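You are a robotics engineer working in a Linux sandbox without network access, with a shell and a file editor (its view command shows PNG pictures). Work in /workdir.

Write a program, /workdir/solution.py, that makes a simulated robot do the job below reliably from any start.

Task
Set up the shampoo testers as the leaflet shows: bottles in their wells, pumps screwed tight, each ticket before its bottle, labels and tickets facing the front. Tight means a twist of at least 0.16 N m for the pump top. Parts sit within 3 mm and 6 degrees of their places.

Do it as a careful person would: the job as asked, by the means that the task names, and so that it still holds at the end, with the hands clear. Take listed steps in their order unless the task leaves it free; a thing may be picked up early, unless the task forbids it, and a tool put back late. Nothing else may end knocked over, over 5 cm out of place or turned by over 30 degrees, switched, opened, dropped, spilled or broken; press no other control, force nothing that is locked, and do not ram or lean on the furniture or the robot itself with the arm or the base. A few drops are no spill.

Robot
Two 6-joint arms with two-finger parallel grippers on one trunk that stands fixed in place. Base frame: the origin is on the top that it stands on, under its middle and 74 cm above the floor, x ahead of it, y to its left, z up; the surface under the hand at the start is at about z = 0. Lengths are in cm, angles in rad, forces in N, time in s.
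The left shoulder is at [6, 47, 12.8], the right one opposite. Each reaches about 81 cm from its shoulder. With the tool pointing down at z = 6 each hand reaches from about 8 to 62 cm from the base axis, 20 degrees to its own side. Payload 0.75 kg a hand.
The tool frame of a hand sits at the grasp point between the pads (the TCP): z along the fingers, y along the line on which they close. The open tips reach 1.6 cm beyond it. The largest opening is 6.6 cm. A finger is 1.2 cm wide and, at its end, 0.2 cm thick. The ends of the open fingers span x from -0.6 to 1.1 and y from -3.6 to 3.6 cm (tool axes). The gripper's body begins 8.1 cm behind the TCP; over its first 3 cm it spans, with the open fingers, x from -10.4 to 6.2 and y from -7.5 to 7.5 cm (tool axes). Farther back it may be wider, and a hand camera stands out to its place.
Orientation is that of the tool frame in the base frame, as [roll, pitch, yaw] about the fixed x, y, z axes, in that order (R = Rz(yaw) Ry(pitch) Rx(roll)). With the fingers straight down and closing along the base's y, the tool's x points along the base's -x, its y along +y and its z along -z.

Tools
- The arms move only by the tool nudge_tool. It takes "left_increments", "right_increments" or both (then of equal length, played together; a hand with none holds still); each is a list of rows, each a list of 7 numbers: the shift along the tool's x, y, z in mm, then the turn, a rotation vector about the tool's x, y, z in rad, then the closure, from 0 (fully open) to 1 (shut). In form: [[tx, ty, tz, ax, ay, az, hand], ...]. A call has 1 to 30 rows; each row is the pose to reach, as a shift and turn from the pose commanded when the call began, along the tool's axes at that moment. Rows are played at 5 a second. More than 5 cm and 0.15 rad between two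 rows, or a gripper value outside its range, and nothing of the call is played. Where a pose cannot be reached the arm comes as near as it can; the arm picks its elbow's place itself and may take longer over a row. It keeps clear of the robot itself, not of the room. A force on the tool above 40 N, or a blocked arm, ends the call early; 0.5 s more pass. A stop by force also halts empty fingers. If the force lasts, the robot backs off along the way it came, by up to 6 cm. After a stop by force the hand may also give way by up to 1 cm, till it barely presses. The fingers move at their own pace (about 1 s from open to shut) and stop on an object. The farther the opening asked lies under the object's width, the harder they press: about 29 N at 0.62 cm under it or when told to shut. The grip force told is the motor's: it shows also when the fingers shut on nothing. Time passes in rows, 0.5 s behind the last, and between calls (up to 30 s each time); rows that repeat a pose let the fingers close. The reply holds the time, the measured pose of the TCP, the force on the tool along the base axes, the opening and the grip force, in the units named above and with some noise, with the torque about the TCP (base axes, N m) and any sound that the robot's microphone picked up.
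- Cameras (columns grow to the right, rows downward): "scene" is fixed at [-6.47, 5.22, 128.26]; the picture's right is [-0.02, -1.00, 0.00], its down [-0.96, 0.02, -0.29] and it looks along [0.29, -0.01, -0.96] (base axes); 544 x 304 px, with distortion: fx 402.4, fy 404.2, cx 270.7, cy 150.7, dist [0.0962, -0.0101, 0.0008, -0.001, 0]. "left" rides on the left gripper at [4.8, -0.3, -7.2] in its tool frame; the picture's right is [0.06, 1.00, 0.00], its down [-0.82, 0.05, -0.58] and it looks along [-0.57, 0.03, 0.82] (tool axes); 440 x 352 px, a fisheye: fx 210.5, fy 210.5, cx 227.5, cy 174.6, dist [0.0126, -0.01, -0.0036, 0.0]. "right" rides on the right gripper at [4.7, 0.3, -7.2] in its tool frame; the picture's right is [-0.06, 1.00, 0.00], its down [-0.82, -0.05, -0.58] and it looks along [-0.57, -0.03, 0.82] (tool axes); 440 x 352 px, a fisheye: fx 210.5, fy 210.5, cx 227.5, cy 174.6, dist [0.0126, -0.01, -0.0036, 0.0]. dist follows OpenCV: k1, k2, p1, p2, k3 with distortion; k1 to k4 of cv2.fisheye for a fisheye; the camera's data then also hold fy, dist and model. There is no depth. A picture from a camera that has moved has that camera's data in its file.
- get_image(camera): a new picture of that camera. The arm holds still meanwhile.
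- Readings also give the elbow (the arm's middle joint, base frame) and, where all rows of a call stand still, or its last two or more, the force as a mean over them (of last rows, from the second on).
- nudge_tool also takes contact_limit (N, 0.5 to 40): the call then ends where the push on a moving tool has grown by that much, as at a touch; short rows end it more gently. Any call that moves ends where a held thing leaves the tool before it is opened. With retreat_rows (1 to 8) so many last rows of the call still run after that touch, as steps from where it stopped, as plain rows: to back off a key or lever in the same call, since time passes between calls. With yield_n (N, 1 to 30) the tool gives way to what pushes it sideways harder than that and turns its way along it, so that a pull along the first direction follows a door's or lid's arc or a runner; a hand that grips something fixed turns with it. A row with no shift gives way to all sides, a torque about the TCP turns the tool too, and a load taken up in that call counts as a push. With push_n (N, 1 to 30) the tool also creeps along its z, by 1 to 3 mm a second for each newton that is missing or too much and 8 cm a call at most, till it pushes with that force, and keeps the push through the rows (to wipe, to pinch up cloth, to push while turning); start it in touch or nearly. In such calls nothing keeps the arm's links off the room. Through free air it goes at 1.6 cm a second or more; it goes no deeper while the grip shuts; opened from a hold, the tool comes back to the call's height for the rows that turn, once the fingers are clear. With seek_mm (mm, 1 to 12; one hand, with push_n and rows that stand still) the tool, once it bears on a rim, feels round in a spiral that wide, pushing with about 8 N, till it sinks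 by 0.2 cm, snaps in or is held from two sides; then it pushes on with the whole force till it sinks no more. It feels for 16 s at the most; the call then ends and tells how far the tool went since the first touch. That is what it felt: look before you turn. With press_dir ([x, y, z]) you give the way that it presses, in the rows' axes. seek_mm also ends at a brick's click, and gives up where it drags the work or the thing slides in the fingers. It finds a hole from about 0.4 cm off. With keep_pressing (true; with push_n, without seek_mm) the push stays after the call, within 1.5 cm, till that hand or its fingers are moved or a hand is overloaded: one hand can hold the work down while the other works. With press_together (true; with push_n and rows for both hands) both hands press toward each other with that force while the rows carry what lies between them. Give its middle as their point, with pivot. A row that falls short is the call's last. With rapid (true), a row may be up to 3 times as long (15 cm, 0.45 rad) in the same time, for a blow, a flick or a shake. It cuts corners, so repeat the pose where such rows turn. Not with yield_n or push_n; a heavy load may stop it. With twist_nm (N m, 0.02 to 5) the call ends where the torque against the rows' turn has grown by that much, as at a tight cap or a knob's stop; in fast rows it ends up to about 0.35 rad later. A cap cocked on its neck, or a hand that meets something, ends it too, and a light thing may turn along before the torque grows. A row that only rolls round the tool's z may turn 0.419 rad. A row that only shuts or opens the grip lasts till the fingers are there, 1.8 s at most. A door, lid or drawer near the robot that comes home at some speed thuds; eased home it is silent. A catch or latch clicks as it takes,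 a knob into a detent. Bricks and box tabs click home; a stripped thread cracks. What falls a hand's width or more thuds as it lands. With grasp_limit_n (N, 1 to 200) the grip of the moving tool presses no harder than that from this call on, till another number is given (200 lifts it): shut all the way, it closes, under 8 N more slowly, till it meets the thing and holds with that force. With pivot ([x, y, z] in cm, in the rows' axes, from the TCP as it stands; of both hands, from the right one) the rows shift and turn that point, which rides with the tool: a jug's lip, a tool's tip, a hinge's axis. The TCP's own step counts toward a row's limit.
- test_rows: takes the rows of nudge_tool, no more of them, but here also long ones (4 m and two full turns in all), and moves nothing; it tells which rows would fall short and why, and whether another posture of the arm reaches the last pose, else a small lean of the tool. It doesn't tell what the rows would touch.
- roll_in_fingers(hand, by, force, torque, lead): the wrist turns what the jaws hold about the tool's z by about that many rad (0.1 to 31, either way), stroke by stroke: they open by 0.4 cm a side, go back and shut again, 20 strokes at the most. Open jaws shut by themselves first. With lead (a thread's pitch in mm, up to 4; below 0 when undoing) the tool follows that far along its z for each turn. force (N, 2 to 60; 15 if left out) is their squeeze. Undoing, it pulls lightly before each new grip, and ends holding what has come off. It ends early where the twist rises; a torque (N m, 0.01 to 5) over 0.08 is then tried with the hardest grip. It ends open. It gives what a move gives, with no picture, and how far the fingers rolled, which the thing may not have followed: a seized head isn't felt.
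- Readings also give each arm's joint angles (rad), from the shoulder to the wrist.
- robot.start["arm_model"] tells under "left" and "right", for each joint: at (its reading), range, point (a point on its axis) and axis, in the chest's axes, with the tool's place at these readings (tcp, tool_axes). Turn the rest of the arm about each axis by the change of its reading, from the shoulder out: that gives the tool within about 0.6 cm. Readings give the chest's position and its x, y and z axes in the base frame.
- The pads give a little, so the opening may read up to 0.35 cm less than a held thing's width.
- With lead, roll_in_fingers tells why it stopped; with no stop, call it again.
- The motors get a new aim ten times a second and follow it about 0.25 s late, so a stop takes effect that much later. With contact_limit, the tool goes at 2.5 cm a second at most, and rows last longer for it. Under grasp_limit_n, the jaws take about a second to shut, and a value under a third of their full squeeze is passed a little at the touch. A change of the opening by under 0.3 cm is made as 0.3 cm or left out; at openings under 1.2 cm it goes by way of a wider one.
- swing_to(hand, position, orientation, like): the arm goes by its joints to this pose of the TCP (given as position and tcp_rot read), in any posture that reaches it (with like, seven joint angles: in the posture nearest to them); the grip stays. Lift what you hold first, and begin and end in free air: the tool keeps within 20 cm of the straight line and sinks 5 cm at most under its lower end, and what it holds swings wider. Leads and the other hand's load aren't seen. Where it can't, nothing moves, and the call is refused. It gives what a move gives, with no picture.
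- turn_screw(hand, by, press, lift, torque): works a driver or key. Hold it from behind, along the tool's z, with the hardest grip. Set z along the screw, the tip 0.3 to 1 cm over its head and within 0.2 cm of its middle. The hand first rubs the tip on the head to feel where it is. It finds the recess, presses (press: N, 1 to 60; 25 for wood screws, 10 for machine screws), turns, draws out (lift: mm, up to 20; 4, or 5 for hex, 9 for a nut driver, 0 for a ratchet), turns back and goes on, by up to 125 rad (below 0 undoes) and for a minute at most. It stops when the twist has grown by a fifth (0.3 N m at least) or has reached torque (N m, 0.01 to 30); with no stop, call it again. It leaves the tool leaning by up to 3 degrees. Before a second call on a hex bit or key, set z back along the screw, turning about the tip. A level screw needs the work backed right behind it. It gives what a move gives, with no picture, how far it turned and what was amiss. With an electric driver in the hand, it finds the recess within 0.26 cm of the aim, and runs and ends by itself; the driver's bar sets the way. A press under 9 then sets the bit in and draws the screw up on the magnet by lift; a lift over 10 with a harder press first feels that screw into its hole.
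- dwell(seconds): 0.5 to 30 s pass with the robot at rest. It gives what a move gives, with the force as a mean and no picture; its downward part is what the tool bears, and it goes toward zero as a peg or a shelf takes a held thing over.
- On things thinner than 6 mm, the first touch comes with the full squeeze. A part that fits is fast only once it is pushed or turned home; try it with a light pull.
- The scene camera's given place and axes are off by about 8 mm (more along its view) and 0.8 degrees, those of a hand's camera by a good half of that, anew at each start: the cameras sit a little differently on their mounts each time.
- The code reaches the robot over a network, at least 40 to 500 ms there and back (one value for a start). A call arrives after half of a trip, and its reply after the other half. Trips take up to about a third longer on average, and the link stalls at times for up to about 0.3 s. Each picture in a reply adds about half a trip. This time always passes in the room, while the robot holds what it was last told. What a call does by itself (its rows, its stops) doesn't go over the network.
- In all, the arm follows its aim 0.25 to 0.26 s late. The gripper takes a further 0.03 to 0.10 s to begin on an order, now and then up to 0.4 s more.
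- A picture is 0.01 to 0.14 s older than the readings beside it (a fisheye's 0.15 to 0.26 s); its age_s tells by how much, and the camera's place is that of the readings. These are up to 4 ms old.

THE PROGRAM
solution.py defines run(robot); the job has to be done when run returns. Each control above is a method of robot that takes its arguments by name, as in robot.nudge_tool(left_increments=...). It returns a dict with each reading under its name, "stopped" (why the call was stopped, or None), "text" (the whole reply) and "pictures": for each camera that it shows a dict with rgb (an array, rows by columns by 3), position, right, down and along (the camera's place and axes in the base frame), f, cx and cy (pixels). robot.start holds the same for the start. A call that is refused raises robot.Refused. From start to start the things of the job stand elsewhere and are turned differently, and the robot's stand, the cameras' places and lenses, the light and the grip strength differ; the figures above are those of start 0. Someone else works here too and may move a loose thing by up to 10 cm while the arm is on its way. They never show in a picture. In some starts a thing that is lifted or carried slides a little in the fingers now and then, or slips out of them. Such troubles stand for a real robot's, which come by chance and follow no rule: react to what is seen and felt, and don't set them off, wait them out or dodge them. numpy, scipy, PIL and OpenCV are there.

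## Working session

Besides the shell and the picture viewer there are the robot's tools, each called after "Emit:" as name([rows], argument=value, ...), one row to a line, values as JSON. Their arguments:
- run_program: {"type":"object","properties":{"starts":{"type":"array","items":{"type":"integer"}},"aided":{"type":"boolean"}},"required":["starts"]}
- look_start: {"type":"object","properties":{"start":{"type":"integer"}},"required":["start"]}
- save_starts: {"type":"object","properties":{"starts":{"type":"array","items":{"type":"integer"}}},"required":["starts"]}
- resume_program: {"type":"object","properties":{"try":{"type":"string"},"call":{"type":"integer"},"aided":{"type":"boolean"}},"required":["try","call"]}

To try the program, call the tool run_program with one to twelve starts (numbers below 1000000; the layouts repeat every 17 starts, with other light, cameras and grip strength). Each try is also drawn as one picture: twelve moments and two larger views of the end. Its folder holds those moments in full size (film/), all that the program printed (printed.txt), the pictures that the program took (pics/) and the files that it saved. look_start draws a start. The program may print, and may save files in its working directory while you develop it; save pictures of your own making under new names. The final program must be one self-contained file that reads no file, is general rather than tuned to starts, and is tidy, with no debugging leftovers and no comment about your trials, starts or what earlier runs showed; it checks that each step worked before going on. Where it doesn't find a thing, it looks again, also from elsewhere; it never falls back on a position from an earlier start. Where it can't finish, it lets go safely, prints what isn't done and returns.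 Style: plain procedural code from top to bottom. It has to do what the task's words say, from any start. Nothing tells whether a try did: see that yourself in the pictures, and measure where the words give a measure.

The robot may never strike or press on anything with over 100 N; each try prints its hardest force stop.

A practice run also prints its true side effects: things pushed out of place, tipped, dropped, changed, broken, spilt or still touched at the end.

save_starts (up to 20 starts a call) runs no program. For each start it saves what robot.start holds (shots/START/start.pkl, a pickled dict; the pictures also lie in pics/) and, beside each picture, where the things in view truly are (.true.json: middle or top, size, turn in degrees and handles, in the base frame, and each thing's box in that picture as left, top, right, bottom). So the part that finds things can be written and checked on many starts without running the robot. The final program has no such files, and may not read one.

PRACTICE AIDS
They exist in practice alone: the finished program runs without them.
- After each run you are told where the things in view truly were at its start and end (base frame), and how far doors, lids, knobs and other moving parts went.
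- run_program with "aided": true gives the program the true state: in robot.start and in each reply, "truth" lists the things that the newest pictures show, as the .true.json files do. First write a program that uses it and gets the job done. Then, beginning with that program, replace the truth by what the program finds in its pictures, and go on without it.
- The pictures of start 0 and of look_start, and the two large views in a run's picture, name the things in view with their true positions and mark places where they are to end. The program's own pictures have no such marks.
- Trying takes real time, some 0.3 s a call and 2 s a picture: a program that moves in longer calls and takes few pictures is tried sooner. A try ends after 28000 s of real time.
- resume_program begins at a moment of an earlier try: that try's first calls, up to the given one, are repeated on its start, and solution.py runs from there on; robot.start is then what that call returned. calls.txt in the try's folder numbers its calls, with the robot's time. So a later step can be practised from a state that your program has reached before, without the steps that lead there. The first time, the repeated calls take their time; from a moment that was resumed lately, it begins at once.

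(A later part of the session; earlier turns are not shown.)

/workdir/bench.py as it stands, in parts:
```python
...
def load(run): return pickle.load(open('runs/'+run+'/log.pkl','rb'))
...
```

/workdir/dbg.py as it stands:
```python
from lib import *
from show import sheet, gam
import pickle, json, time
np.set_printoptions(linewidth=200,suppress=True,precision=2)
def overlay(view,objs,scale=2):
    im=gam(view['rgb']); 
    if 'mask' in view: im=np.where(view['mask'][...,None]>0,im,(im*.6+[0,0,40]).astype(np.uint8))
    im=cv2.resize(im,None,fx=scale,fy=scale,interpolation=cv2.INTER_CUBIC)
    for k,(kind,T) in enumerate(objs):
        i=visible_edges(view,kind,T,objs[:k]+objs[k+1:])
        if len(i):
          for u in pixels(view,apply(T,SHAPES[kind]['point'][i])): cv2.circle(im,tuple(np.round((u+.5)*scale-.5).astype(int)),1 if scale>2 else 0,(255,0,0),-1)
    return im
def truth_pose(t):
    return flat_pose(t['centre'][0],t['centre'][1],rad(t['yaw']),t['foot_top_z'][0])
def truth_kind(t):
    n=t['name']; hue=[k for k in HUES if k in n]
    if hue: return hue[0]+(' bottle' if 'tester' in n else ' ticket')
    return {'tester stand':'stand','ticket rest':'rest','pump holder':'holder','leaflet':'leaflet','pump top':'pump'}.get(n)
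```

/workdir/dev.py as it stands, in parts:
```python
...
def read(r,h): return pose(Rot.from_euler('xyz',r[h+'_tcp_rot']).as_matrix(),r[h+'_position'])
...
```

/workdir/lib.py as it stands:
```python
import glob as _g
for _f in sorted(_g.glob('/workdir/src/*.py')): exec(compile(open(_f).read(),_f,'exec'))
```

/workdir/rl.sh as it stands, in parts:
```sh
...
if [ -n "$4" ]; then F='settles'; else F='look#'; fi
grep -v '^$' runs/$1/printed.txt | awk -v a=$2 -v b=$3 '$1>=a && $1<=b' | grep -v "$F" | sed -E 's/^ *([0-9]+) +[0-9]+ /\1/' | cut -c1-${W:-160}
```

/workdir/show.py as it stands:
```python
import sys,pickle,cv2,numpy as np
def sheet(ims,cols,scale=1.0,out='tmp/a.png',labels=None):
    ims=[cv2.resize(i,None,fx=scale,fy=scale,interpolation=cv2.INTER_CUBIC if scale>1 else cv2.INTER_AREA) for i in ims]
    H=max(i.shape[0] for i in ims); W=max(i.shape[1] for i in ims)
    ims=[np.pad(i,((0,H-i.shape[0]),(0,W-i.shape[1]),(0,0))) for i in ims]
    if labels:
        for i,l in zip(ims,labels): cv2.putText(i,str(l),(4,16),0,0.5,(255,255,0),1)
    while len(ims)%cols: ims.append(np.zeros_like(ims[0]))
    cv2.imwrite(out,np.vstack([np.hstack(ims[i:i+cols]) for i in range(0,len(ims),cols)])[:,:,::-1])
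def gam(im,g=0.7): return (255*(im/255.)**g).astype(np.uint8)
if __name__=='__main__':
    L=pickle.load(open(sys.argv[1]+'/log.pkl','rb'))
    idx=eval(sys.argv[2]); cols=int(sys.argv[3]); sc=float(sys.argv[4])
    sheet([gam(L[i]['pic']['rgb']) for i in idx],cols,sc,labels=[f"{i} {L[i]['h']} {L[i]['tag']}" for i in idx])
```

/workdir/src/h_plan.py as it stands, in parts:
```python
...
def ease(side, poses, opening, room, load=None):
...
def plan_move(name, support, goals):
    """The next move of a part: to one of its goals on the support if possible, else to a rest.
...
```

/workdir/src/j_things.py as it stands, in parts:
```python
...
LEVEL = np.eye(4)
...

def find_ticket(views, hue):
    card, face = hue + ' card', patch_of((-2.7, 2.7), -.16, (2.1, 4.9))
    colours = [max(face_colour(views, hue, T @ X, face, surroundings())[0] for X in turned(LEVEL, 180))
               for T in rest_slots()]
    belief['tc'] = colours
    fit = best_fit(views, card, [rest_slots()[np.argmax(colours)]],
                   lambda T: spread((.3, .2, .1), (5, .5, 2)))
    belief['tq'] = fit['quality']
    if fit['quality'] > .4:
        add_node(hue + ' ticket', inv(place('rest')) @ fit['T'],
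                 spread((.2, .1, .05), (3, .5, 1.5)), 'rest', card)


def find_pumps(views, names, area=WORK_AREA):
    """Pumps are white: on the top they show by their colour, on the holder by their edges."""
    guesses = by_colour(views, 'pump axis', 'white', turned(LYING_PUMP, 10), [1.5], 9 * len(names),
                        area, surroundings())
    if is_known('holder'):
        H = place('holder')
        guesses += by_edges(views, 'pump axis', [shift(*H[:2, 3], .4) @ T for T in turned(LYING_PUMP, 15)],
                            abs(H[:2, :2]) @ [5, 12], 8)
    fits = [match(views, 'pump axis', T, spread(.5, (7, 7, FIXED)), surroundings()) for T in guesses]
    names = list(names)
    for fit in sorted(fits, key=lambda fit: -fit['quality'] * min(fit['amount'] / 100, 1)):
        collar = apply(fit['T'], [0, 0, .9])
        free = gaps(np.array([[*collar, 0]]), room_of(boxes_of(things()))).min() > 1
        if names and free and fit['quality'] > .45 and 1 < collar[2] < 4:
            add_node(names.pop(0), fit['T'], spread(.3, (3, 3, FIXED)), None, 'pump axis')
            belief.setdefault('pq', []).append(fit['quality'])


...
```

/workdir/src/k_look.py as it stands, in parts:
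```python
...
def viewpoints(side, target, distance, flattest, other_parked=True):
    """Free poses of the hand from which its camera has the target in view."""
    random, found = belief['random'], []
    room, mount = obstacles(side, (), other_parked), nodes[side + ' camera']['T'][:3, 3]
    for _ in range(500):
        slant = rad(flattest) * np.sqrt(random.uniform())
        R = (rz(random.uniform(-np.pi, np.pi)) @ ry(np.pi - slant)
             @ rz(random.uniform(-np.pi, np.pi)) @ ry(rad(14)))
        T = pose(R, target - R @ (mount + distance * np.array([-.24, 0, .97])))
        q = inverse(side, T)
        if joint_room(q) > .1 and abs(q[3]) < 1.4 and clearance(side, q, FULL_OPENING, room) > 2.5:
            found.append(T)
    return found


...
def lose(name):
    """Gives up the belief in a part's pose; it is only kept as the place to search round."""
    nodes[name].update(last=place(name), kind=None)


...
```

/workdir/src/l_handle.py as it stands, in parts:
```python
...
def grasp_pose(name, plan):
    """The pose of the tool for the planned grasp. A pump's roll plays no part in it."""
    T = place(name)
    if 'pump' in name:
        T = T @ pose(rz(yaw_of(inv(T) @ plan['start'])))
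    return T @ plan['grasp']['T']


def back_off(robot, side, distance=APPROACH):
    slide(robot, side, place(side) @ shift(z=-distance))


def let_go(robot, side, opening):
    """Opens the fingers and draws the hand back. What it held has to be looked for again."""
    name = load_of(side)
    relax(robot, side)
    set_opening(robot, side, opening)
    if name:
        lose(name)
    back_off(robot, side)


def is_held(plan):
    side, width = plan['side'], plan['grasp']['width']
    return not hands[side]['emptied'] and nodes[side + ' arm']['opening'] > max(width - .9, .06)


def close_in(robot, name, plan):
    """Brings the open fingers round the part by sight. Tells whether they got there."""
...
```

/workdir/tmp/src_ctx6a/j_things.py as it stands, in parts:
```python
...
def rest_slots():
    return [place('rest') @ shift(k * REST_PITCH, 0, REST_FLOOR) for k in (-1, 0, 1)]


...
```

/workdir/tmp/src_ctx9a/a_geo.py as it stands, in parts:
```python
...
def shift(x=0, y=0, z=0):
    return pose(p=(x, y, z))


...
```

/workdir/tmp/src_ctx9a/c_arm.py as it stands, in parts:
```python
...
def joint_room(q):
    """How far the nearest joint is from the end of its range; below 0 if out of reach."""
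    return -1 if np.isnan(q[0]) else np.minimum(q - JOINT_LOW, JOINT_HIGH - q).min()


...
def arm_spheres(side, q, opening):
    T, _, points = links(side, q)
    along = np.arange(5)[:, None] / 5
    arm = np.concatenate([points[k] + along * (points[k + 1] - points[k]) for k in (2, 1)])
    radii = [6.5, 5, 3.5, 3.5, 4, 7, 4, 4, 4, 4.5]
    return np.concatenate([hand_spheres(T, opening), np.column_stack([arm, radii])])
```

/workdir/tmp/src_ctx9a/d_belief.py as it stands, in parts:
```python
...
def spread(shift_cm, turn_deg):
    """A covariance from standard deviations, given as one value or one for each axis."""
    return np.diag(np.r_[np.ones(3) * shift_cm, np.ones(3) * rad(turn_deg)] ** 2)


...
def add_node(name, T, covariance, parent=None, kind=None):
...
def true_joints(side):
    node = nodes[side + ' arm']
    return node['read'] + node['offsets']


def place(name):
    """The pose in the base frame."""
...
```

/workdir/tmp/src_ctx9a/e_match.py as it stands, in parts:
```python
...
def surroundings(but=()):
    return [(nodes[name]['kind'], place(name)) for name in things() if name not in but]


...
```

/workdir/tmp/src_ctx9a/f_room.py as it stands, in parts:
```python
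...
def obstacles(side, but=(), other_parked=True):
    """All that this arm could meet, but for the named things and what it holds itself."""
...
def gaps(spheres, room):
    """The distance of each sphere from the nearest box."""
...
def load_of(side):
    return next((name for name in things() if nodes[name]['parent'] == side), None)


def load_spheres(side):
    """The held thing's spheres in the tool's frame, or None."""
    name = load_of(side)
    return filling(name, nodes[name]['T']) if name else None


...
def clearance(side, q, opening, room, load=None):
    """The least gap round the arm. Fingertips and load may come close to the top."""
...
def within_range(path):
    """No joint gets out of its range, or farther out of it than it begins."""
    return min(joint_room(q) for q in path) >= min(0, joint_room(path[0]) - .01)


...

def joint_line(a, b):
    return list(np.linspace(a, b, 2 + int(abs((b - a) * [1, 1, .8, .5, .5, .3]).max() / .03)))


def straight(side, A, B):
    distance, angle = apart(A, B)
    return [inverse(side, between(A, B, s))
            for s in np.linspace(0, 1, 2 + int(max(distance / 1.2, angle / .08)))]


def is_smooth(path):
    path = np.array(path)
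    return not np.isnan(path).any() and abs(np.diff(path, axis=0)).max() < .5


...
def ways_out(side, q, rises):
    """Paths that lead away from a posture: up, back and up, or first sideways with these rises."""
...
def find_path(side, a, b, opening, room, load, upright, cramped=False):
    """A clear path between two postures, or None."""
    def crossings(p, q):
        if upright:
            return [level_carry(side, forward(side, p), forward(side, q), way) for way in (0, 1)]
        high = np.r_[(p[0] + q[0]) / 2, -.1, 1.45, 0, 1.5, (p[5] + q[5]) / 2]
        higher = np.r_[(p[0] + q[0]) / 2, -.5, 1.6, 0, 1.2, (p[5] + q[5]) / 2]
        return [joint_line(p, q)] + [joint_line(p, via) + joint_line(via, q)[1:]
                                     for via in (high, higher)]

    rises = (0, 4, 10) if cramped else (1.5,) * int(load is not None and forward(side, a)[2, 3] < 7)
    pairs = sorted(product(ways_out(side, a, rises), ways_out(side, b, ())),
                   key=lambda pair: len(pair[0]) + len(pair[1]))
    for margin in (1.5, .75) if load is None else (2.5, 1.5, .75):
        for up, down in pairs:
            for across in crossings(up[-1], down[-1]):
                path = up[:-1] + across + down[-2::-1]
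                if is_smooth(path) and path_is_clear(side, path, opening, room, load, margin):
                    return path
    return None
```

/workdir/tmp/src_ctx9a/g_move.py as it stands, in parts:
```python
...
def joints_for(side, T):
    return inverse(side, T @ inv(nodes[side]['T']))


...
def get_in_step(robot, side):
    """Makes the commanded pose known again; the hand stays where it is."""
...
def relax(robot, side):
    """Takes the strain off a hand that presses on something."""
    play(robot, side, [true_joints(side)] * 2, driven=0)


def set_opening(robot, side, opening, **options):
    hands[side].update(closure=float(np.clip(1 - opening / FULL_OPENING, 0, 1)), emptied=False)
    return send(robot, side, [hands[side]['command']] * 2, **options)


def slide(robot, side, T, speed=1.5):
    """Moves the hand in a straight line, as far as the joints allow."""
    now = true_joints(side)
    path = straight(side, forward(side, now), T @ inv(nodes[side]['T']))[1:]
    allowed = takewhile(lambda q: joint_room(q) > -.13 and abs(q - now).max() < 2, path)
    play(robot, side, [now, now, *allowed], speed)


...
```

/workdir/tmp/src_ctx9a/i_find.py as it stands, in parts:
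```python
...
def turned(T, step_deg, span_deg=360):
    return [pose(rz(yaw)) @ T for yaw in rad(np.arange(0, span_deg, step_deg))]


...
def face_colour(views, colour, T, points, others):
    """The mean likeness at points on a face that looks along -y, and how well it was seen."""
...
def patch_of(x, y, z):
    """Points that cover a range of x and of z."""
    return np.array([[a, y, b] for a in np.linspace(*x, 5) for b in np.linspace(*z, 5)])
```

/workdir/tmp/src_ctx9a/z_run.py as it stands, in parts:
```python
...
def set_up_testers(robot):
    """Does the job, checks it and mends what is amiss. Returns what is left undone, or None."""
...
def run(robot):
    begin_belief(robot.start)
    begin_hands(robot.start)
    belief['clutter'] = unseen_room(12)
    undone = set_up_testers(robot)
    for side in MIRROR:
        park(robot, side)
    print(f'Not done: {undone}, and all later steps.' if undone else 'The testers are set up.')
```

Emit:
run_program(starts=[53,55,56,58,59], aided=true)

```text
start 53: the program ran to its end; ended at 689 s after 440 calls; force stops 0; side effects: none; picture: runs/047_start53/film.png
truly, at the start (base frame, cm): tester stand middle [37.8, 9.2, 1.7], turned -88.0 degrees; wild fig tester middle [37.7, 35.6, 5.3], turned -89.0 degrees; wild fig ticket middle [18.3, 15.7, 3.1], turned -64.0 degrees; olive leaf tester middle [45.0, 34.4, 5.3], turned -54.0 degrees; olive leaf ticket middle [21.6, 8.9, 3.1], turned -64.0 degrees; almond tester middle [28.5, 33.4, 5.3], turned 23.0 degrees; almond ticket middle [15.1, 22.4, 3.1], turned -64.0 degrees; pump top middle [6.2, -15.9, 1.3], turned 20.0 degrees; pump top middle [15.0, 8.0, 1.3], turned -127.0 degrees; pump top middle [35.6, -15.4, 1.7], turned -97.0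 degrees; lane divider middle [36.5, 47.0, 5.9], turned 0.0 degrees; pump holder middle [26.3, -15.9, 4.9], turned -104.0 degrees; divider rest middle [36.5, 47.0, 1.5], turned 0.0 degrees; new bud box middle [36.8, 58.2, 3.8], turned -93.0 degrees; new bud box middle [28.0, 58.2, 3.8], turned 86.0 degrees; ticket rest middle [18.3, 15.7, 1.1], turned -64.0 degrees
truly, at the end (base frame, cm): tester stand middle [37.8, 9.2, 1.7], turned -88.0 degrees; wild fig tester middle [37.7, 35.6, 5.3], turned -89.0 degrees; wild fig ticket middle [32.9, 18.5, 4.2], turned -88.0 degrees; olive leaf tester middle [45.0, 34.4, 5.3], turned -54.0 degrees; olive leaf ticket middle [33.2, 9.0, 4.2], turned -88.0 degrees; almond tester middle [28.5, 33.4, 5.3], turned 23.0 degrees; almond ticket middle [33.5, -0.5, 4.2], turned -88.0 degrees; pump top middle [6.2, -15.9, 1.3], turned 20.0 degrees; pump top middle [15.0, 8.0, 1.2], turned -127.0 degrees; pump top middle [35.6, -15.4, 1.7], turned -97.0 degrees; new bud box middle [28.0, 58.2, 3.8], turned 86.0 degrees; lane divider middle [36.5, 47.0, 5.9], turned 0.0 degrees; divider rest middle [36.5, 47.0, 1.5], turned 0.0 degrees; new bud box middle [45.6, 58.2, 3.8], turned -82.0 degrees; pump holder middle [26.3, -15.9, 4.9], turned -104.0 degrees; ticket rest middle [18.8, 15.9, 1.1], turned -62.0 degrees
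659    look#85 almond t:71/35 stand:86/172 est[9.37 -4.64 3.56 yaw-0 tilt0] true[9.44 -4.63 foot3.5 yaw0 tilt0]
 421   660    look#86 W stand:78/137 almond t:91/48 est[9.37 -4.66 3.51 yaw-0 tilt0] true[9.44 -4.63 foot3.5 yaw0 tilt0]
 425   666    dip [0.11 0.1  1.67] Fz 10.6
 427   670    dip [-0.01  0.    1.34] Fz 0.3
 429   671    look#87 almond t:39/17! stand:86/167 est[9.50 -4.63 2.89 yaw0 tilt0] true[9.54 -4.64 foot2.9 yaw0 tilt0]
 431   672    look#88 W stand:80/134 almond t:90/34 est[9.43 -4.64 2.82 yaw0 tilt1] true[9.54 -4.64 foot2.9 yaw1 tilt0]
 432   675    lower 0 -> True -0.08 Fz 2.4
 437   680    look#89 stand:83/155 almond t:93/45 est[9.46 -4.65 1.60 yaw0 tilt0] true[9.54 -4.64 foot1.6 yaw0 tilt0]
VERDICT FAIL 689s 440 calls fb 16.9/-1/0! ft 0.1/0/0 fp None! ob 25.7/34/0! ot 0.1/0/0 op None! ab 35.5/111/0! at 0.0/0/0 ap None!
settles 37 err pct [0.09 0.14 0.19 0.25] calls 1.1 {'left': array([ 5., 11.,  6.,  2.,  2.,  6.]), 'right': array([ 4., 11.,  9.,  2.,  3.,  6.])}

start 55: the program ran to its end; ended at 703 s after 436 calls; force stops 0; side effects: none; picture: runs/047_start55/film.png
truly, at the start (base frame, cm): tester stand middle [29.9, 6.3, 1.7], turned -87.0 degrees; wild fig tester middle [29.7, 26.6, 5.3], turned 33.0 degrees; wild fig ticket middle [13.5, 7.1, 3.1], turned -105.0 degrees; olive leaf tester middle [42.5, 27.2, 5.3], turned -84.0 degrees; olive leaf ticket middle [11.6, -0.1, 3.1], turned -105.0 degrees; almond tester middle [21.6, 28.9, 5.3], turned -31.0 degrees; almond ticket middle [15.3, 14.4, 3.1], turned -105.0 degrees; pump top middle [32.3, -31.1, 1.8], turned -175.0 degrees; pump top middle [42.3, -18.4, 1.3], turned -137.0 degrees; pump top middle [9.7, -13.2, 1.3], turned 159.0 degrees; pump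 holder middle [29.8, -26.6, 4.9], turned -85.0 degrees; leaflet middle [54.4, -0.8, 13.3], turned -85.0 degrees; lane divider middle [31.5, 42.0, 5.9], turned 0.0 degrees; ticket rest middle [13.5, 7.1, 1.1], turned -105.0 degrees; divider rest middle [31.5, 42.0, 1.5], turned 0.0 degrees; new bud box middle [31.8, 53.2, 3.8], turned -93.0 degrees
truly, at the end (base frame, cm): tester stand middle [29.9, 6.3, 1.7], turned -87.0 degrees; wild fig tester middle [29.7, 26.6, 5.3], turned 33.0 degrees; wild fig ticket middle [24.8, 15.5, 4.2], turned -87.0 degrees; olive leaf tester middle [42.5, 27.2, 5.3], turned -84.0 degrees; olive leaf ticket middle [25.3, 6.0, 4.2], turned -87.0 degrees; almond tester middle [21.6, 28.9, 5.3], turned -31.0 degrees; almond ticket middle [25.7, -3.5, 4.2], turned -87.0 degrees; pump top middle [32.3, -31.1, 1.8], turned -175.0 degrees; pump top middle [42.3, -18.4, 1.3], turned -137.0 degrees; pump top middle [9.7, -13.2, 1.3], turned 159.0 degrees; new bud box middle [23.0, 53.2, 3.8], turned 86.0 degrees; lane divider middle [31.5, 42.0, 5.9], turned 0.0 degrees; new bud box middle [31.8, 53.2, 3.8], turned -93.0 degrees; divider rest middle [31.5, 42.0, 1.5], turned 0.0 degrees; pump holder middle [29.8, -26.6, 4.9], turned -85.0 degrees; new bud box middle [40.6, 53.2, 3.8], turned -82.0 degrees
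ilt0] true[9.68 -4.51 foot6.4 yaw0 tilt0]
 416   672    look#88 almond t:85/30 stand:81/137 est[9.39 -4.70 3.88 yaw-0 tilt0] true[9.47 -4.70 foot3.7 yaw0 tilt0]
 418   674    look#89 W stand:84/201 almond t:82/29 est[9.44 -4.69 3.81 yaw-0 tilt1] true[9.47 -4.70 foot3.7 yaw0 tilt0]
 423   681    dip [0.09 0.03 0.85] Fz 1.5
 425   682    look#90 almond t:85/14 stand:81/123 est[9.56 -4.66 2.37 yaw0 tilt0] true[9.57 -4.71 foot2.2 yaw0 tilt0]
 427   683    look#91 W stand:83/192 almond t:65/15 est[9.47 -4.67 2.22 yaw0 tilt1] true[9.57 -4.71 foot2.2 yaw0 tilt0]
 428   686    lower 0 -> True 0.03 Fz 3.1
 433   691    look#92 stand:84/192 almond t:88/22 est[9.50 -4.67 1.62 yaw0 tilt2] true[9.57 -4.71 foot1.6 yaw0 tilt2]
VERDICT FAIL 702s 436 calls fb 10.8/120/0! ft 0.1/0/0 fp None! ob 23.5/3/0! ot 0.1/0/0 op None! ab 33.7/56/0! at 0.1/0/2 ap None!
settles 37 err pct [0.09 0.12 0.17 0.21] calls 0.9 {'left': array([ 7., 11.,  4.,  2.,  4.,  5.]), 'right': array([ 4., 11.,  9.,  2.,  3.,  6.])}

start 56: the program ran to its end; ended at 723 s after 454 calls; force stops 0; side effects: none; picture: runs/047_start56/film.png
truly, at the start (base frame, cm): tester stand middle [34.9, 4.4, 1.7], turned -82.0 degrees; wild fig tester middle [29.6, 24.5, 5.3], turned -84.0 degrees; wild fig ticket middle [18.2, 5.4, 3.1], turned -96.0 degrees; olive leaf tester middle [37.9, 28.1, 5.3], turned -122.0 degrees; olive leaf ticket middle [17.4, -2.0, 3.1], turned -96.0 degrees; almond tester middle [11.6, 26.1, 5.3], turned 26.0 degrees; almond ticket middle [19.0, 12.9, 3.1], turned -96.0 degrees; pump top middle [8.2, -21.2, 1.3], turned -36.0 degrees; pump top middle [27.7, -11.2, 1.3], turned -103.0 degrees; pump top middle [15.3, -30.0, 1.3], turned -50.0 degrees; pump holder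 middle [20.7, -22.0, 4.9], turned -96.0 degrees; ticket rest middle [18.2, 5.4, 1.1], turned -96.0 degrees; leaflet middle [56.1, 11.3, 13.3], turned -90.0 degrees; lane divider middle [31.5, 42.0, 5.9], turned 0.0 degrees; divider rest middle [31.5, 42.0, 1.5], turned 0.0 degrees; new bud box middle [31.8, 53.2, 3.8], turned -93.0 degrees
truly, at the end (base frame, cm): tester stand middle [34.9, 4.4, 1.7], turned -82.0 degrees; wild fig tester middle [29.6, 24.5, 5.3], turned -84.0 degrees; wild fig ticket middle [29.1, 13.1, 4.2], turned -82.0 degrees; olive leaf tester middle [37.9, 28.1, 5.3], turned -122.0 degrees; olive leaf ticket middle [30.3, 3.7, 4.2], turned -82.0 degrees; almond tester middle [11.6, 26.1, 5.3], turned 26.0 degrees; almond ticket middle [31.6, -5.8, 4.2], turned -82.0 degrees; pump top middle [8.2, -21.2, 1.3], turned -36.0 degrees; pump top middle [27.7, -11.2, 1.2], turned -103.0 degrees; pump top middle [15.3, -30.0, 1.3], turned -50.0 degrees; lane divider middle [31.5, 42.0, 5.9], turned 0.0 degrees; new bud box middle [23.0, 53.2, 3.8], turned 86.0 degrees; new bud box middle [31.8, 53.2, 3.8], turned -93.0 degrees; divider rest middle [31.5, 42.0, 1.5], turned 0.0 degrees; new bud box middle [40.6, 53.2, 3.8], turned -82.0 degrees; pump holder middle [20.7, -22.0, 4.9], turned -96.0 degrees
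ok#88 almond t:91/38 stand:90/162 est[9.51 -4.62 3.61 yaw0 tilt0] true[9.54 -4.67 foot3.6 yaw-0 tilt0]
 431   689    look#89 W stand:85/150 almond t:94/53 est[9.49 -4.64 3.58 yaw0 tilt0] true[9.54 -4.67 foot3.6 yaw-0 tilt0]
 439   700    dip [ 0.05 -0.03  1.41] Fz 1.6
 441   703    dip [-0.09 -0.05  1.13] Fz -0.4
 443   704    look#90 almond t:88/18 stand:83/155 est[9.42 -4.67 2.72 yaw-0 tilt0] true[9.43 -4.76 foot2.8 yaw-0 tilt0]
 445   706    look#91 W stand:83/147 almond t:90/40 est[9.39 -4.68 2.66 yaw-0 tilt0] true[9.43 -4.76 foot2.8 yaw-0 tilt0]
 446   708    lower 0 -> True -0.08 Fz 5.8
 451   714    look#92 stand:86/170 almond t:94/49 est[9.54 -4.66 1.60 yaw-0 tilt0] true[9.64 -4.69 foot1.6 yaw-0 tilt0]
VERDICT FAIL 723s 454 calls fb 11.9/-2/0! ft 0.1/0/0 fp None! ob 23.5/-40/0! ot 0.1/0/0 op None! ab 40.6/108/0! at 0.1/0/0 ap None!
settles 37 err pct [0.09 0.13 0.15 0.22] calls 1.1 {'left': array([ 5., 12.,  9.,  1.,  2.,  5.]), 'right': array([ 4., 11.,  9.,  2.,  3.,  6.])}

start 58: the program ran to its end; ended at 732 s after 415 calls; force stops 0; side effects: none; picture: runs/047_start58/film.png
truly, at the start (base frame, cm): tester stand middle [34.3, 19.7, 1.7], turned -93.0 degrees; wild fig tester middle [36.6, 46.1, 5.3], turned -89.0 degrees; wild fig ticket middle [18.6, 21.7, 3.1], turned -109.0 degrees; olive leaf tester middle [49.8, 43.4, 5.3], turned -86.0 degrees; olive leaf ticket middle [16.1, 14.6, 3.1], turned -109.0 degrees; almond tester middle [23.9, 40.5, 5.3], turned -12.0 degrees; almond ticket middle [21.0, 28.8, 3.1], turned -109.0 degrees; pump top middle [14.7, -4.1, 1.3], turned 7.0 degrees; pump top middle [28.4, -13.5, 1.3], turned -131.0 degrees; pump top middle [49.2, 21.3, 1.3], turned -18.0 degrees; ticket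 rest middle [18.6, 21.7, 1.1], turned -109.0 degrees; lane divider middle [36.5, 57.0, 5.9], turned 0.0 degrees; divider rest middle [36.5, 57.0, 1.5], turned 0.0 degrees
truly, at the end (base frame, cm): tester stand middle [34.3, 19.7, 1.7], turned -93.0 degrees; wild fig tester middle [36.6, 46.1, 5.3], turned -89.0 degrees; wild fig ticket middle [30.3, 29.4, 4.2], turned -93.0 degrees; olive leaf tester middle [49.8, 43.4, 5.3], turned -86.0 degrees; olive leaf ticket middle [29.7, 20.0, 4.2], turned -93.0 degrees; almond tester middle [23.9, 40.5, 5.3], turned -12.0 degrees; almond ticket middle [29.2, 10.6, 4.2], turned -94.0 degrees; pump top middle [14.7, -4.1, 1.3], turned 7.0 degrees; pump top middle [28.4, -13.5, 1.3], turned -131.0 degrees; pump top middle [49.2, 21.3, 1.3], turned -18.0 degrees; lane divider middle [36.5, 57.0, 5.9], turned 0.0 degrees; divider rest middle [36.5, 57.0, 1.5], turned 0.0 degrees; new bud box middle [28.0, 68.2, 3.8], turned 86.0 degrees; ticket rest middle [18.1, 21.9, 1.1], turned -110.0 degrees; new bud box middle [36.8, 68.2, 3.8], turned -93.0 degrees; new bud box middle [45.6, 68.2, 3.8], turned -82.0 degrees
rue[9.55 -4.51 foot6.0 yaw-0 tilt1]
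 395   698    look#82 almond t:92/27 stand:80/170 est[9.50 -4.62 3.76 yaw0 tilt0] true[9.55 -4.61 foot3.6 yaw-0 tilt0]
 397   700    look#83 W stand:92/155 almond t:90/31 est[9.58 -4.63 3.69 yaw0 tilt1] true[9.45 -4.61 foot3.6 yaw-0 tilt0]
 402   708    dip [-0.04 -0.05  1.05] Fz 2.6
 404   710    look#84 almond t:95/25 stand:82/160 est[9.46 -4.67 2.64 yaw0 tilt0] true[9.45 -4.61 foot2.6 yaw-0 tilt0]
 406   712    look#85 W stand:90/156 almond t:89/17 est[9.46 -4.68 2.60 yaw0 tilt0] true[9.45 -4.61 foot2.5 yaw-0 tilt0]
 407   714    lower 0 -> True 0.04 Fz 13.6
 412   721    look#86 stand:90/155 almond t:92/23 est[9.45 -4.66 1.62 yaw0 tilt1] true[9.35 -4.62 foot1.6 yaw-1 tilt0]
VERDICT FAIL 731s 415 calls fb 17.0/4/0! ft 0.1/0/0 fp None! ob 27.5/7/0! ot 0.1/0/0 op None! ab 32.5/81/0! at 0.1/-1/0 ap None!
settles 37 err pct [0.09 0.13 0.17 0.23] calls 1.1 {'left': array([ 4., 12.,  8.,  3.,  2.,  5.]), 'right': array([ 4., 11.,  9.,  2.,  3.,  6.])}

start 59: the program ran to its end; ended at 681 s after 435 calls; force stops 0; side effects: none; picture: runs/047_start59/film.png
truly, at the start (base frame, cm): tester stand middle [34.8, 10.4, 1.7], turned -85.0 degrees; wild fig tester middle [33.8, 36.8, 5.3], turned -95.0 degrees; wild fig ticket middle [21.4, 6.4, 3.1], turned -95.0 degrees; olive leaf tester middle [45.5, 34.5, 5.3], turned -135.0 degrees; olive leaf ticket middle [20.7, -1.1, 3.1], turned -95.0 degrees; almond tester middle [20.8, 28.7, 5.3], turned 118.0 degrees; almond ticket middle [22.0, 13.9, 3.1], turned -95.0 degrees; pump top middle [28.8, -19.1, 1.3], turned -95.0 degrees; pump top middle [37.7, -8.6, 1.8], turned -51.0 degrees; pump top middle [45.0, -17.1, 1.3], turned 11.0 degrees; pump holder middle [37.7, -12.9, 4.9], turned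 -85.0 degrees; ticket rest middle [21.4, 6.4, 1.1], turned -95.0 degrees; lane divider middle [36.5, 47.0, 5.9], turned 0.0 degrees; divider rest middle [36.5, 47.0, 1.5], turned 0.0 degrees; leaflet middle [65.5, 9.8, 13.3], turned -86.0 degrees; new bud box middle [36.8, 58.2, 3.8], turned -93.0 degrees
truly, at the end (base frame, cm): tester stand middle [34.8, 10.4, 1.7], turned -85.0 degrees; wild fig tester middle [33.8, 36.8, 5.3], turned -95.0 degrees; wild fig ticket middle [29.5, 19.5, 4.2], turned -85.0 degrees; olive leaf tester middle [45.5, 34.5, 5.3], turned -135.0 degrees; olive leaf ticket middle [30.2, 9.9, 4.2], turned -85.0 degrees; almond tester middle [20.8, 28.7, 5.3], turned 118.0 degrees; almond ticket middle [31.0, 0.6, 4.2], turned -86.0 degrees; pump top middle [28.8, -19.1, 1.3], turned -95.0 degrees; pump top middle [37.7, -8.6, 1.8], turned -51.0 degrees; pump top middle [45.0, -17.1, 1.3], turned 11.0 degrees; lane divider middle [36.5, 47.0, 5.9], turned 0.0 degrees; divider rest middle [36.5, 47.0, 1.5], turned 0.0 degrees; new bud box middle [36.8, 58.2, 3.8], turned -93.0 degrees; new bud box middle [45.6, 58.2, 3.8], turned -82.0 degrees; pump holder middle [37.7, -12.9, 4.9], turned -85.0 degrees
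[9.35 -4.43 foot6.4 yaw-0 tilt0]
 414   648    look#85 almond t:92/30 stand:78/162 est[9.55 -4.61 3.69 yaw0 tilt0] true[9.53 -4.65 foot3.6 yaw-0 tilt0]
 416   650    look#86 W stand:85/160 almond t:94/55 est[9.57 -4.61 3.63 yaw0 tilt0] true[9.53 -4.65 foot3.6 yaw-0 tilt0]
 421   657    dip [0.06 0.04 1.27] Fz 1.7
 423   658    look#87 almond t:95/27 stand:83/149 est[9.54 -4.58 2.84 yaw0 tilt0] true[9.53 -4.65 foot2.8 yaw-0 tilt0]
 425   660    look#88 W stand:78/149 almond t:93/38 est[9.54 -4.60 2.77 yaw0 tilt0] true[9.43 -4.64 foot2.8 yaw-0 tilt0]
 426   662    lower 0 -> True -0.02 Fz 6.0
 431   668    look#89 stand:86/216 almond t:90/53 est[9.46 -4.65 1.61 yaw0 tilt1] true[9.43 -4.64 foot1.6 yaw-1 tilt0]
VERDICT FAIL 681s 435 calls fb 16.9/-10/0! ft 0.2/0/0 fp None! ob 25.6/-50/0! ot 0.1/0/0 op None! ab 32.2/-157/0! at 0.1/-1/0 ap None!
settles 37 err pct [0.09 0.12 0.16 0.26] calls 1.1 {'left': array([ 6., 11.,  6.,  1.,  2.,  5.]), 'right': array([ 4., 11.,  9.,  2.,  3.,  6.])}
```

```bash
cd /workdir && for s in 53 55 56 58 59; do echo "== $s"; grep -v '^$' runs/047_start$s/printed.txt | sed -E 's/^ *[0-9]+ +[0-9]+ +//' | awk '/^dip/{printf "%s; ", $0} /^put_down [a-z]+ ticket/{printf "\n%s %s %s: ",$2,$4,$5} /False|lose|None|STOP/{printf "\n!! %s",$0} /^\[/{printf "%s | ",$0}' | sed 's/dip //g; s/  */ /g'; echo; done
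```

```text
== 53
[0. 0.81 0. ] 0.6162551595172827 | [0.89 0. 0. ] 0.5487862673726672 | [0.05 0.01 0.98] 0.5046586699253508 | 
fig <left tilt0: [-0.14 0.03 1.11] Fz 1.6; 
fig <left tilt0: [-0.15 -0. 1.48] Fz 1.3; [-0.02 0.02 1.12] Fz 1.6; 
fig <left tilt0: [0.08 0.12 1.68] Fz 9.8; [-0.1 -0.02 1.22] Fz 1.6; 
olive <left tilt0: [0.04 0.02 1.73] Fz 10.4; [0. 0.12 1.72] Fz 10.0; [-0.27 -0.02 1.26] Fz 1.1; 
olive <left tilt0: [-0.18 -0.06 1.16] Fz 1.5; 
olive <left tilt0: [-0.06 -0.05 1.64] Fz 9.7; [0.02 0.13 1.71] Fz 10.6; [-0.23 -0.06 1.12] Fz 0.9; 
almond <left tilt0: [ 0.07 -0.04 1.63] Fz 11.4; [-0.18 -0.04 0.95] Fz 1.9; 
almond <left tilt0: 
!! watch_ticket right almond ticket -> False [ 0.13 -0.07 0.9 ] Fz 1.2; 
almond <left tilt0: [0.11 0.1 1.67] Fz 10.6; [-0.01 0. 1.34] Fz 0.3; 
!! VERDICT FAIL 689s 440 calls fb 16.9/-1/0! ft 0.1/0/0 fp None! ob 25.7/34/0! ot 0.1/0/0 op None! ab 35.5/111/0! at 0.0/0/0 ap None!
== 55
[0. 0.43 0. ] 0.5072786913910472 | 
!! find olive ticket -> False [0.58 0. 0. ] 0.32719222577917634 | [0.02 0. 0.69] 0.5001328222795131 | 
!! pick_up -> False 
fig <left tilt12: [-0.12 0.07 1.62] Fz 19.8; [0.38 0.08 1.74] Fz 13.7; [-0.26 -0.05 0.93] Fz 1.5; 
fig <left tilt12: [-0.02 -0.03 0.99] Fz 2.7; 
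fig <left tilt12: [ 0.02 -0.04 1.13] Fz 2.3; 
olive <left tilt25: [ 0.08 -0.04 1.12] Fz 2.7; 
olive <left tilt25: [ 0.03 -0.04 1.1 ] Fz 2.0; 
olive <left tilt25: [0.19 0.15 1.79] Fz 12.8; [0.12 0.03 1.73] Fz 10.2; [-0.22 -0.03 1.14] Fz 2.3; 
almond <left tilt0: [0.14 0. 1.26] Fz 1.2; 
almond <left tilt0: [ 0.03 -0.04 1.11] Fz 1.7; 
almond <left tilt0: [0.09 0.03 0.85] Fz 1.5; 
!! VERDICT FAIL 702s 436 calls fb 10.8/120/0! ft 0.1/0/0 fp None! ob 23.5/3/0! ot 0.1/0/0 op None! ab 33.7/56/0! at 0.1/0/2 ap None!
== 56
[0. 0.33 0. ] 0.5530224721174763 | 
!! find olive ticket -> False [0.75 0. 0. ] 0.3809068846191392 | [0.05 0. 0.95] 0.5887412206673739 | 
fig <left tilt0: [-0.14 -0.01 0.98] Fz 2.1; 
fig <left tilt0: [-0.06 -0.12 1.48] Fz 9.6; [ 0.15 -0.03 1.12] Fz 1.8; 
fig <left tilt0: [0.01 0. 1.1 ] Fz 1.2; 
olive <left tilt0: [ 0.01 -0.06 1.61] Fz 11.1; [-0.04 0.08 1.57] Fz 8.5; [-0.26 0.01 1.13] Fz 1.8; 
olive <left tilt0: [-0. -0.01 1.19] Fz 1.5; 
olive <left tilt0: [ 0.01 -0.06 1.64] Fz 9.9; [-0.06 0.09 1.57] Fz 10.9; [-0.32 -0.07 0.94] Fz 0.2; 
almond <left tilt12: [0.15 0.01 1.57] Fz 2.3; [ 0.02 -0.01 1.17] Fz 1.8; 
almond <left tilt12: [-0.37 -0.13 1.63] Fz 10.2; [-0.33 -0.13 1.6 ] Fz 7.6; [-0.41 -0.14 1.61] Fz 10.1; [0.29 0.06 1.21] Fz 2.1; 
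almond <left tilt12: [ 0.05 -0.03 1.41] Fz 1.6; [-0.09 -0.05 1.13] Fz -0.4; 
!! VERDICT FAIL 723s 454 calls fb 11.9/-2/0! ft 0.1/0/0 fp None! ob 23.5/-40/0! ot 0.1/0/0 op None! ab 40.6/108/0! at 0.1/0/0 ap None!
== 58
[0. 0.58 0. ] 0.6685133882717965 | [0.63 0. 0. ] 0.4272280539907314 | [0.01 0. 0.82] 0.45457151938413065 | 
fig <left tilt0: [-0.02 0.19 1.75] Fz 17.3; [-0.1 0.04 1.06] Fz 1.9; 
fig <left tilt0: [ 0.1 -0.05 1.09] Fz 1.7; 
fig <left tilt0: 
!! watch_ticket right fig ticket -> False [-0.03 -0.02 1.1 ] Fz 2.3; 
olive <left tilt0: 
!! watch_ticket right olive ticket -> False [0. 0.01 1.23] Fz 1.5; 
olive <left tilt0: [0.03 0.04 0.97] Fz 1.0; 
olive <left tilt0: [-0.12 -0.03 1.18] Fz 1.5; 
almond <left tilt0: [ 0.05 -0.03 1.15] Fz 1.9; 
almond <left tilt0: [-0.03 -0.05 1.1 ] Fz 0.9; 
almond <left tilt0: [-0.04 -0.05 1.05] Fz 2.6; 
!! VERDICT FAIL 731s 415 calls fb 17.0/4/0! ft 0.1/0/0 fp None! ob 27.5/7/0! ot 0.1/0/0 op None! ab 32.5/81/0! at 0.1/-1/0 ap None!
== 59
[0. 0.54 0. ] 0.7211626583874211 | [0.86 0. 0. ] 0.5001165664521209 | [0.02 0. 0.99] 0.6035215145100363 | 
fig <left tilt0: [-0.12 0.02 1.08] Fz 1.5; 
fig <left tilt0: [ 0.11 -0.04 1.16] Fz 1.1; 
fig <left tilt0: [-0.03 -0.03 1.06] Fz 1.5; 
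olive <left tilt0: [0.08 0.11 1.71] Fz 8.7; [ 0.05 -0.17 1.79] Fz 13.0; [-0.23 -0.04 1.15] Fz 1.0; 
olive <left tilt0: [-0.04 0.06 1.21] Fz 0.4; 
olive <left tilt0: [0.22 0.08 1.67] Fz 12.5; [-0.22 -0. 0.91] Fz 0.1; 
almond <left tilt0: [-0.09 -0.04 1.18] Fz 1.5; 
almond <left tilt0: 
!! watch_ticket right almond ticket -> False [-0.12 -0.07 1.53] Fz 12.9; [ 0. -0.03 1.06] Fz 1.4; 
almond <left tilt0: [0.06 0.04 1.27] Fz 1.7; 
!! VERDICT FAIL 681s 435 calls fb 16.9/-10/0! ft 0.2/0/0 fp None! ob 25.6/-50/0! ot 0.1/0/0 op None! ab 32.2/-157/0! at 0.1/-1/0 ap None!
```

```bash
cd /workdir && grep -v '^$' runs/047_start55/printed.txt | grep -B8 -A10 'pick_up -> False' | sed -E 's/^ *([0-9]+) +[0-9]+ /\1/' | cut -c1-170
```

```text
47 study olive ticket
51  look#1 stand:73/89 olive ti:90/31 
51 study almond ticket
56  look#2 stand:80/227 almond t:95/32 
56 put_in_place fig ticket stand
56  plan_move fig ticket stand -> <left tilt0 w0.3 c0.0 final> 
56  pick_up fig ticket <left tilt0 w0.3 c0.0 final>
57   go_to failed left [14.12  6.94 11.37] q [ 1.35  0.23  1.66  0.03  1.27 -0.48]
57  pick_up -> False 
57  plan_move fig ticket stand -> <left tilt12 w0.3 c0.1 final> 
57  pick_up fig ticket <left tilt12 w0.3 c0.1 final>
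62   look#3 stand:86/132 rest:94/64 fig tick:91/52 
65   look#4 stand:81/107 rest:94/55 fig tick:88/41 
71   look#5 stand:79/128 fig tick:74/39 
71  put_down fig ticket <left tilt12 w0.3 c0.1 final>
73   watch_ticket right fig ticket -> True 
75   look#6 fig tick:64/39 stand:72/164 est[-9.60 -4.72 5.77 yaw-0 tilt0] true[-9.45 -4.61 foot5.7 yaw-1 tilt1]
77   look#7 W stand:94/286 fig tick:65/42 est[-9.65 -4.74 5.79 yaw-0 tilt1] true[-9.55 -4.61 foot5.7 yaw-1 tilt1]
81   look#8 fig tick:76/38 stand:72/161 est[-9.50 -4.62 3.71 yaw-0 tilt0] true[-9.35 -4.52 foot3.6 yaw0 tilt0]
```

```bash
cd /workdir && cat > t39.py <<'E'
from dbg import *
import lib
n,a,b,c,extra=pickle.load(open('runs/047_start55/cp_56.pkl','rb')); nodes.clear(); nodes.update(a); belief.clear(); belief.update(b); hands.update(c)
name='fig ticket'; plan=plan_move(name,'stand',[shift(-9.5,SLOT_Y,SLOT_FLOOR)]); side=plan['side']
T=grasp_pose(name,plan)@shift(z=-APPROACH); g=joints_for(side,T); q=true_joints(side); room=obstacles(side,other_parked=False)
print(side,q,g,place(side)[:3,3],place('right')[:3,3],clearance(side,q,1.7,room),clearance(side,g,1.7,room))
for p in ways_out(side,g,()): print(len(p), np.array([clearance(side,x,1.7,room) for x in p]))
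for p in ways_out(side,q,()): print(len(p), np.array([clearance(side,x,1.7,room) for x in p]))
print(find_path(side,q,g,1.7,room,None,False) is not None)
print([(b[0][:2,3],b[1]) for b in belief['clutter']])
E
python t39.py
```

```text
left [ 2.08  0.22  2.02 -0.86  1.54 -0.22] [ 1.35  0.23  1.66  0.03  1.27 -0.48] [ 5.14 14.78 11.45] [ 19.72 -45.03  26.87] 3.043259904548759 4.134136839411608
1 [4.13]
5 [4.13 4.14 4.14 4.14 4.14]
9 [4.13 4.14 4.14 4.14 4.14 4.14 4.14 4.14 4.14]
14 [4.13 4.14 4.14 4.14 4.14 4.14 4.14 4.14 4.14 4.14 4.14 4.14 4.14 4.14]
19 [4.13 4.14 4.14 4.14 4.14 4.14 4.14 4.14 4.14 4.14 4.14 4.14 4.14 4.14 4.14 4.14 4.14 4.14 4.14]
1 [3.04]
5 [3.04 3.04 3.04 3.04 3.04]
9 [3.04 3.04 3.04 3.04 3.04 3.04 3.04 3.04 3.04]
14 [3.04 3.04 3.04 3.04 3.04 3.04 3.04 3.04 3.04 3.04 3.04 3.04 3.04 3.04]
19 [3.04 3.04 3.04 3.04 3.04 3.04 3.04 3.04 3.04 3.04 3.04 3.04 3.04 3.04 3.04 3.04 3.04 3.04 3.04]
False
[(array([61.25, 62.  ]), array([ 8.75,  4.  , 11.5 ])), (array([38.25, 63.75]), array([ 2.25,  2.25, 11.5 ])), (array([32.75, 55.5 ]), array([ 2.25,  2.5 , 11.5 ])), (array([32., 48.]), array([ 1.5,  1.5, 11.5])), (array([32.25, 43.  ]), array([ 8.25,  4.5 , 11.5 ])), (array([20.5, 62. ]), array([ 1.5,  1.5, 11.5])), (array([20.25, 65.  ]), array([ 2.25,  1.  , 11.5 ]))]
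```

```bash
cd /workdir && cat >> t39.py <<'E'
up=ways_out(side,q,())[3]; down=ways_out(side,g,())[3]
path=up[:-1]+joint_line(up[-1],down[-1])+down[-2::-1]
print(is_smooth(path),within_range(path),np.array([clearance(side,x,1.7,room) for x in path]))
x=path[len(up)+10]; S=arm_spheres(side,x,1.7); print(gaps(S,room)[-22:],place(side)[:3,:3])
E
python t39.py | tail -6
```

```text
[(array([61.25, 62.  ]), array([ 8.75,  4.  , 11.5 ])), (array([38.25, 63.75]), array([ 2.25,  2.25, 11.5 ])), (array([32.75, 55.5 ]), array([ 2.25,  2.5 , 11.5 ])), (array([32., 48.]), array([ 1.5,  1.5, 11.5])), (array([32.25, 43.  ]), array([ 8.25,  4.5 , 11.5 ])), (array([20.5, 62. ]), array([ 1.5,  1.5, 11.5])), (array([20.25, 65.  ]), array([ 2.25,  1.  , 11.5 ]))]
True True [ 3.04  3.04  3.04  3.04  3.04  3.04  3.04  3.04  3.04  3.04  3.04  3.04  3.04  3.04  2.57  2.19  1.92  1.76  1.28  0.34 -0.62 -1.59 -2.57 -3.57 -4.58 -5.59 -6.58 -7.37 -7.16 -6.23 -5.16 -4.06 -2.93
 -1.78 -0.62  0.56  1.74  2.94  4.14  4.14  4.14  4.14  4.14  4.14  4.14  4.14  4.14  4.14  4.14  4.14  4.14  4.13]
[ 7.01  6.13  5.55  5.3   5.4  10.71  9.17  1.84 -0.75 -4.18  0.37 -0.7  27.57 23.09 18.63 12.68  6.28 -2.2   6.66 12.52 18.37 23.73] [[ 0.48  0.24  0.84]
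 [ 0.51 -0.86 -0.04]
 [ 0.72  0.45 -0.53]]
```

```bash
cd /workdir && python - <<'E'
p='src/f_room.py'; s=open(p).read()
old=s[s.index("        high = np.r_[(p[0]"):s.index("    rises = (0, 4, 10)")]
new='''        high = np.r_[(p[0] + q[0]) / 2, -.1, 1.45, 0, 1.5, (p[5] + q[5]) / 2]
        drawn_in = [np.r_[end[0], -.5, 1.6, 0, 1.2, end[5]] for end in (p, q)]
        return [joint_line(p, *vias, q) for vias in ([], [high], drawn_in)]

'''
s=s.replace(old,new)
old=s[s.index("def joint_line("):s.index("def straight(")]
new='''def joint_line(*postures):
    path = [postures[0]]
    for a, b in zip(postures, postures[1:]):
        path += list(np.linspace(a, b, 2 + int(abs((b - a) * [1, 1, .8, .5, .5, .3]).max() / .03)))[1:]
    return path


'''
s=s.replace(old,new)
open(p,'w').write(s)
p='src/k_look.py'; s=open(p).read()
s=s.replace("""        if joint_room(q) > .1 and abs(q[3]) < 1.4 and clearance(side, q, FULL_OPENING, room) > 2.5:
""","""        if (joint_room(q) > .1 and q[0] < 1.75 and abs(q[3]) < 1.4
                and clearance(side, q, FULL_OPENING, room) > 2.5):
""")
open(p,'w').write(s)
p='src/j_things.py'; s=open(p).read()
old=s[s.index("def find_ticket("):s.index("def find_pumps(")]
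new='''def find_ticket(views, hue):
    """A ticket in the rest is too thin to match from afar, but its hue tells the slot."""
    face = patch_of((-2.7, 2.7), -.16, (2.1, 4.9))
    colours = [max(face_colour(views, hue, T @ X, face, surroundings())[0] for X in turned(LEVEL, 180))
               for T in rest_slots()]
    belief['tc'] = colours
    if max(colours) > .15:
        add_node(hue + ' ticket', inv(place('rest')) @ rest_slots()[np.argmax(colours)],
                 spread((.25, .12, .05), (3, .5, 1.5)), 'rest', hue + ' card')


'''
s=s.replace(old,new)
open(p,'w').write(s)
E
python t39.py | grep -E '^(True|False)$'
```

```text
True
```

```bash
cd /workdir && python - <<'E'
p='src/l_handle.py'; s=open(p).read()
a=s.index("def let_go("); b=s.index("def is_held(")
s=s[:a]+'''def let_go(robot, side, opening):
    """Lowers what the hand holds as far as it can and lets go. That has to be looked for again."""
    name, room = load_of(side), obstacles(side)
    if name and not hands[side]['emptied']:
        load, width = load_spheres(side) + [0, 0, 0, .6], nodes[side + ' arm']['opening']
        lower_poses = (shift(z=-depth) @ place(side) for depth in np.arange(.5, 60, .5))
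        for T in list(takewhile(lambda T: ease(side, [T], width, room, load), lower_poses))[-1:]:
            slide(robot, side, T)
    relax(robot, side)
    set_opening(robot, side, opening)
    if name:
        lose(name)
    back_off(robot, side)


'''+s[b:]
open(p,'w').write(s)
p='src/z_run.py'; s=open(p).read()
s=s.replace("""    undone = set_up_testers(robot)
    for side in MIRROR:
""","""    try:
        undone = set_up_testers(robot)
    except robot.Refused as refusal:
        undone = f'the step in which the robot refused a call ({refusal})'
        for side in MIRROR:
            get_in_step(robot, side)
            if hands[side]['closure']:
                let_go(robot, side, FULL_OPENING)
    for side in MIRROR:
""")
open(p,'w').write(s)
E
cat > build.py <<'E'
import glob,re
head='''"""Sets up the shampoo testers: bottles into their wells, pumps screwed on, tickets into their slots.

Every thing is found by matching its shape to the pictures, and is looked at again before it is
gripped, while it is put in and afterwards. Lengths are in cm, angles in rad unless named degrees.
"""
'''
text=head+''.join(open(f).read() for f in sorted(glob.glob('/workdir/src/*.py')))
text=re.sub(r"^ *belief(\['(plain|tc|tq|pq|nz|lf|ff)'\] =|\.setdefault\('pq').*\n",'',text,flags=re.M)
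open('/workdir/final.py','w').write(text); print(len(text.split('\n')),'lines, widest',max(map(len,text.split('\n'))))
E
python build.py && python -m pyflakes final.py 2>&1 | head; python -c "import final"; cp tmp/sol_full.py solution.py
```

```text
2364 lines, widest 112
python3.13: No module named pyflakes
```

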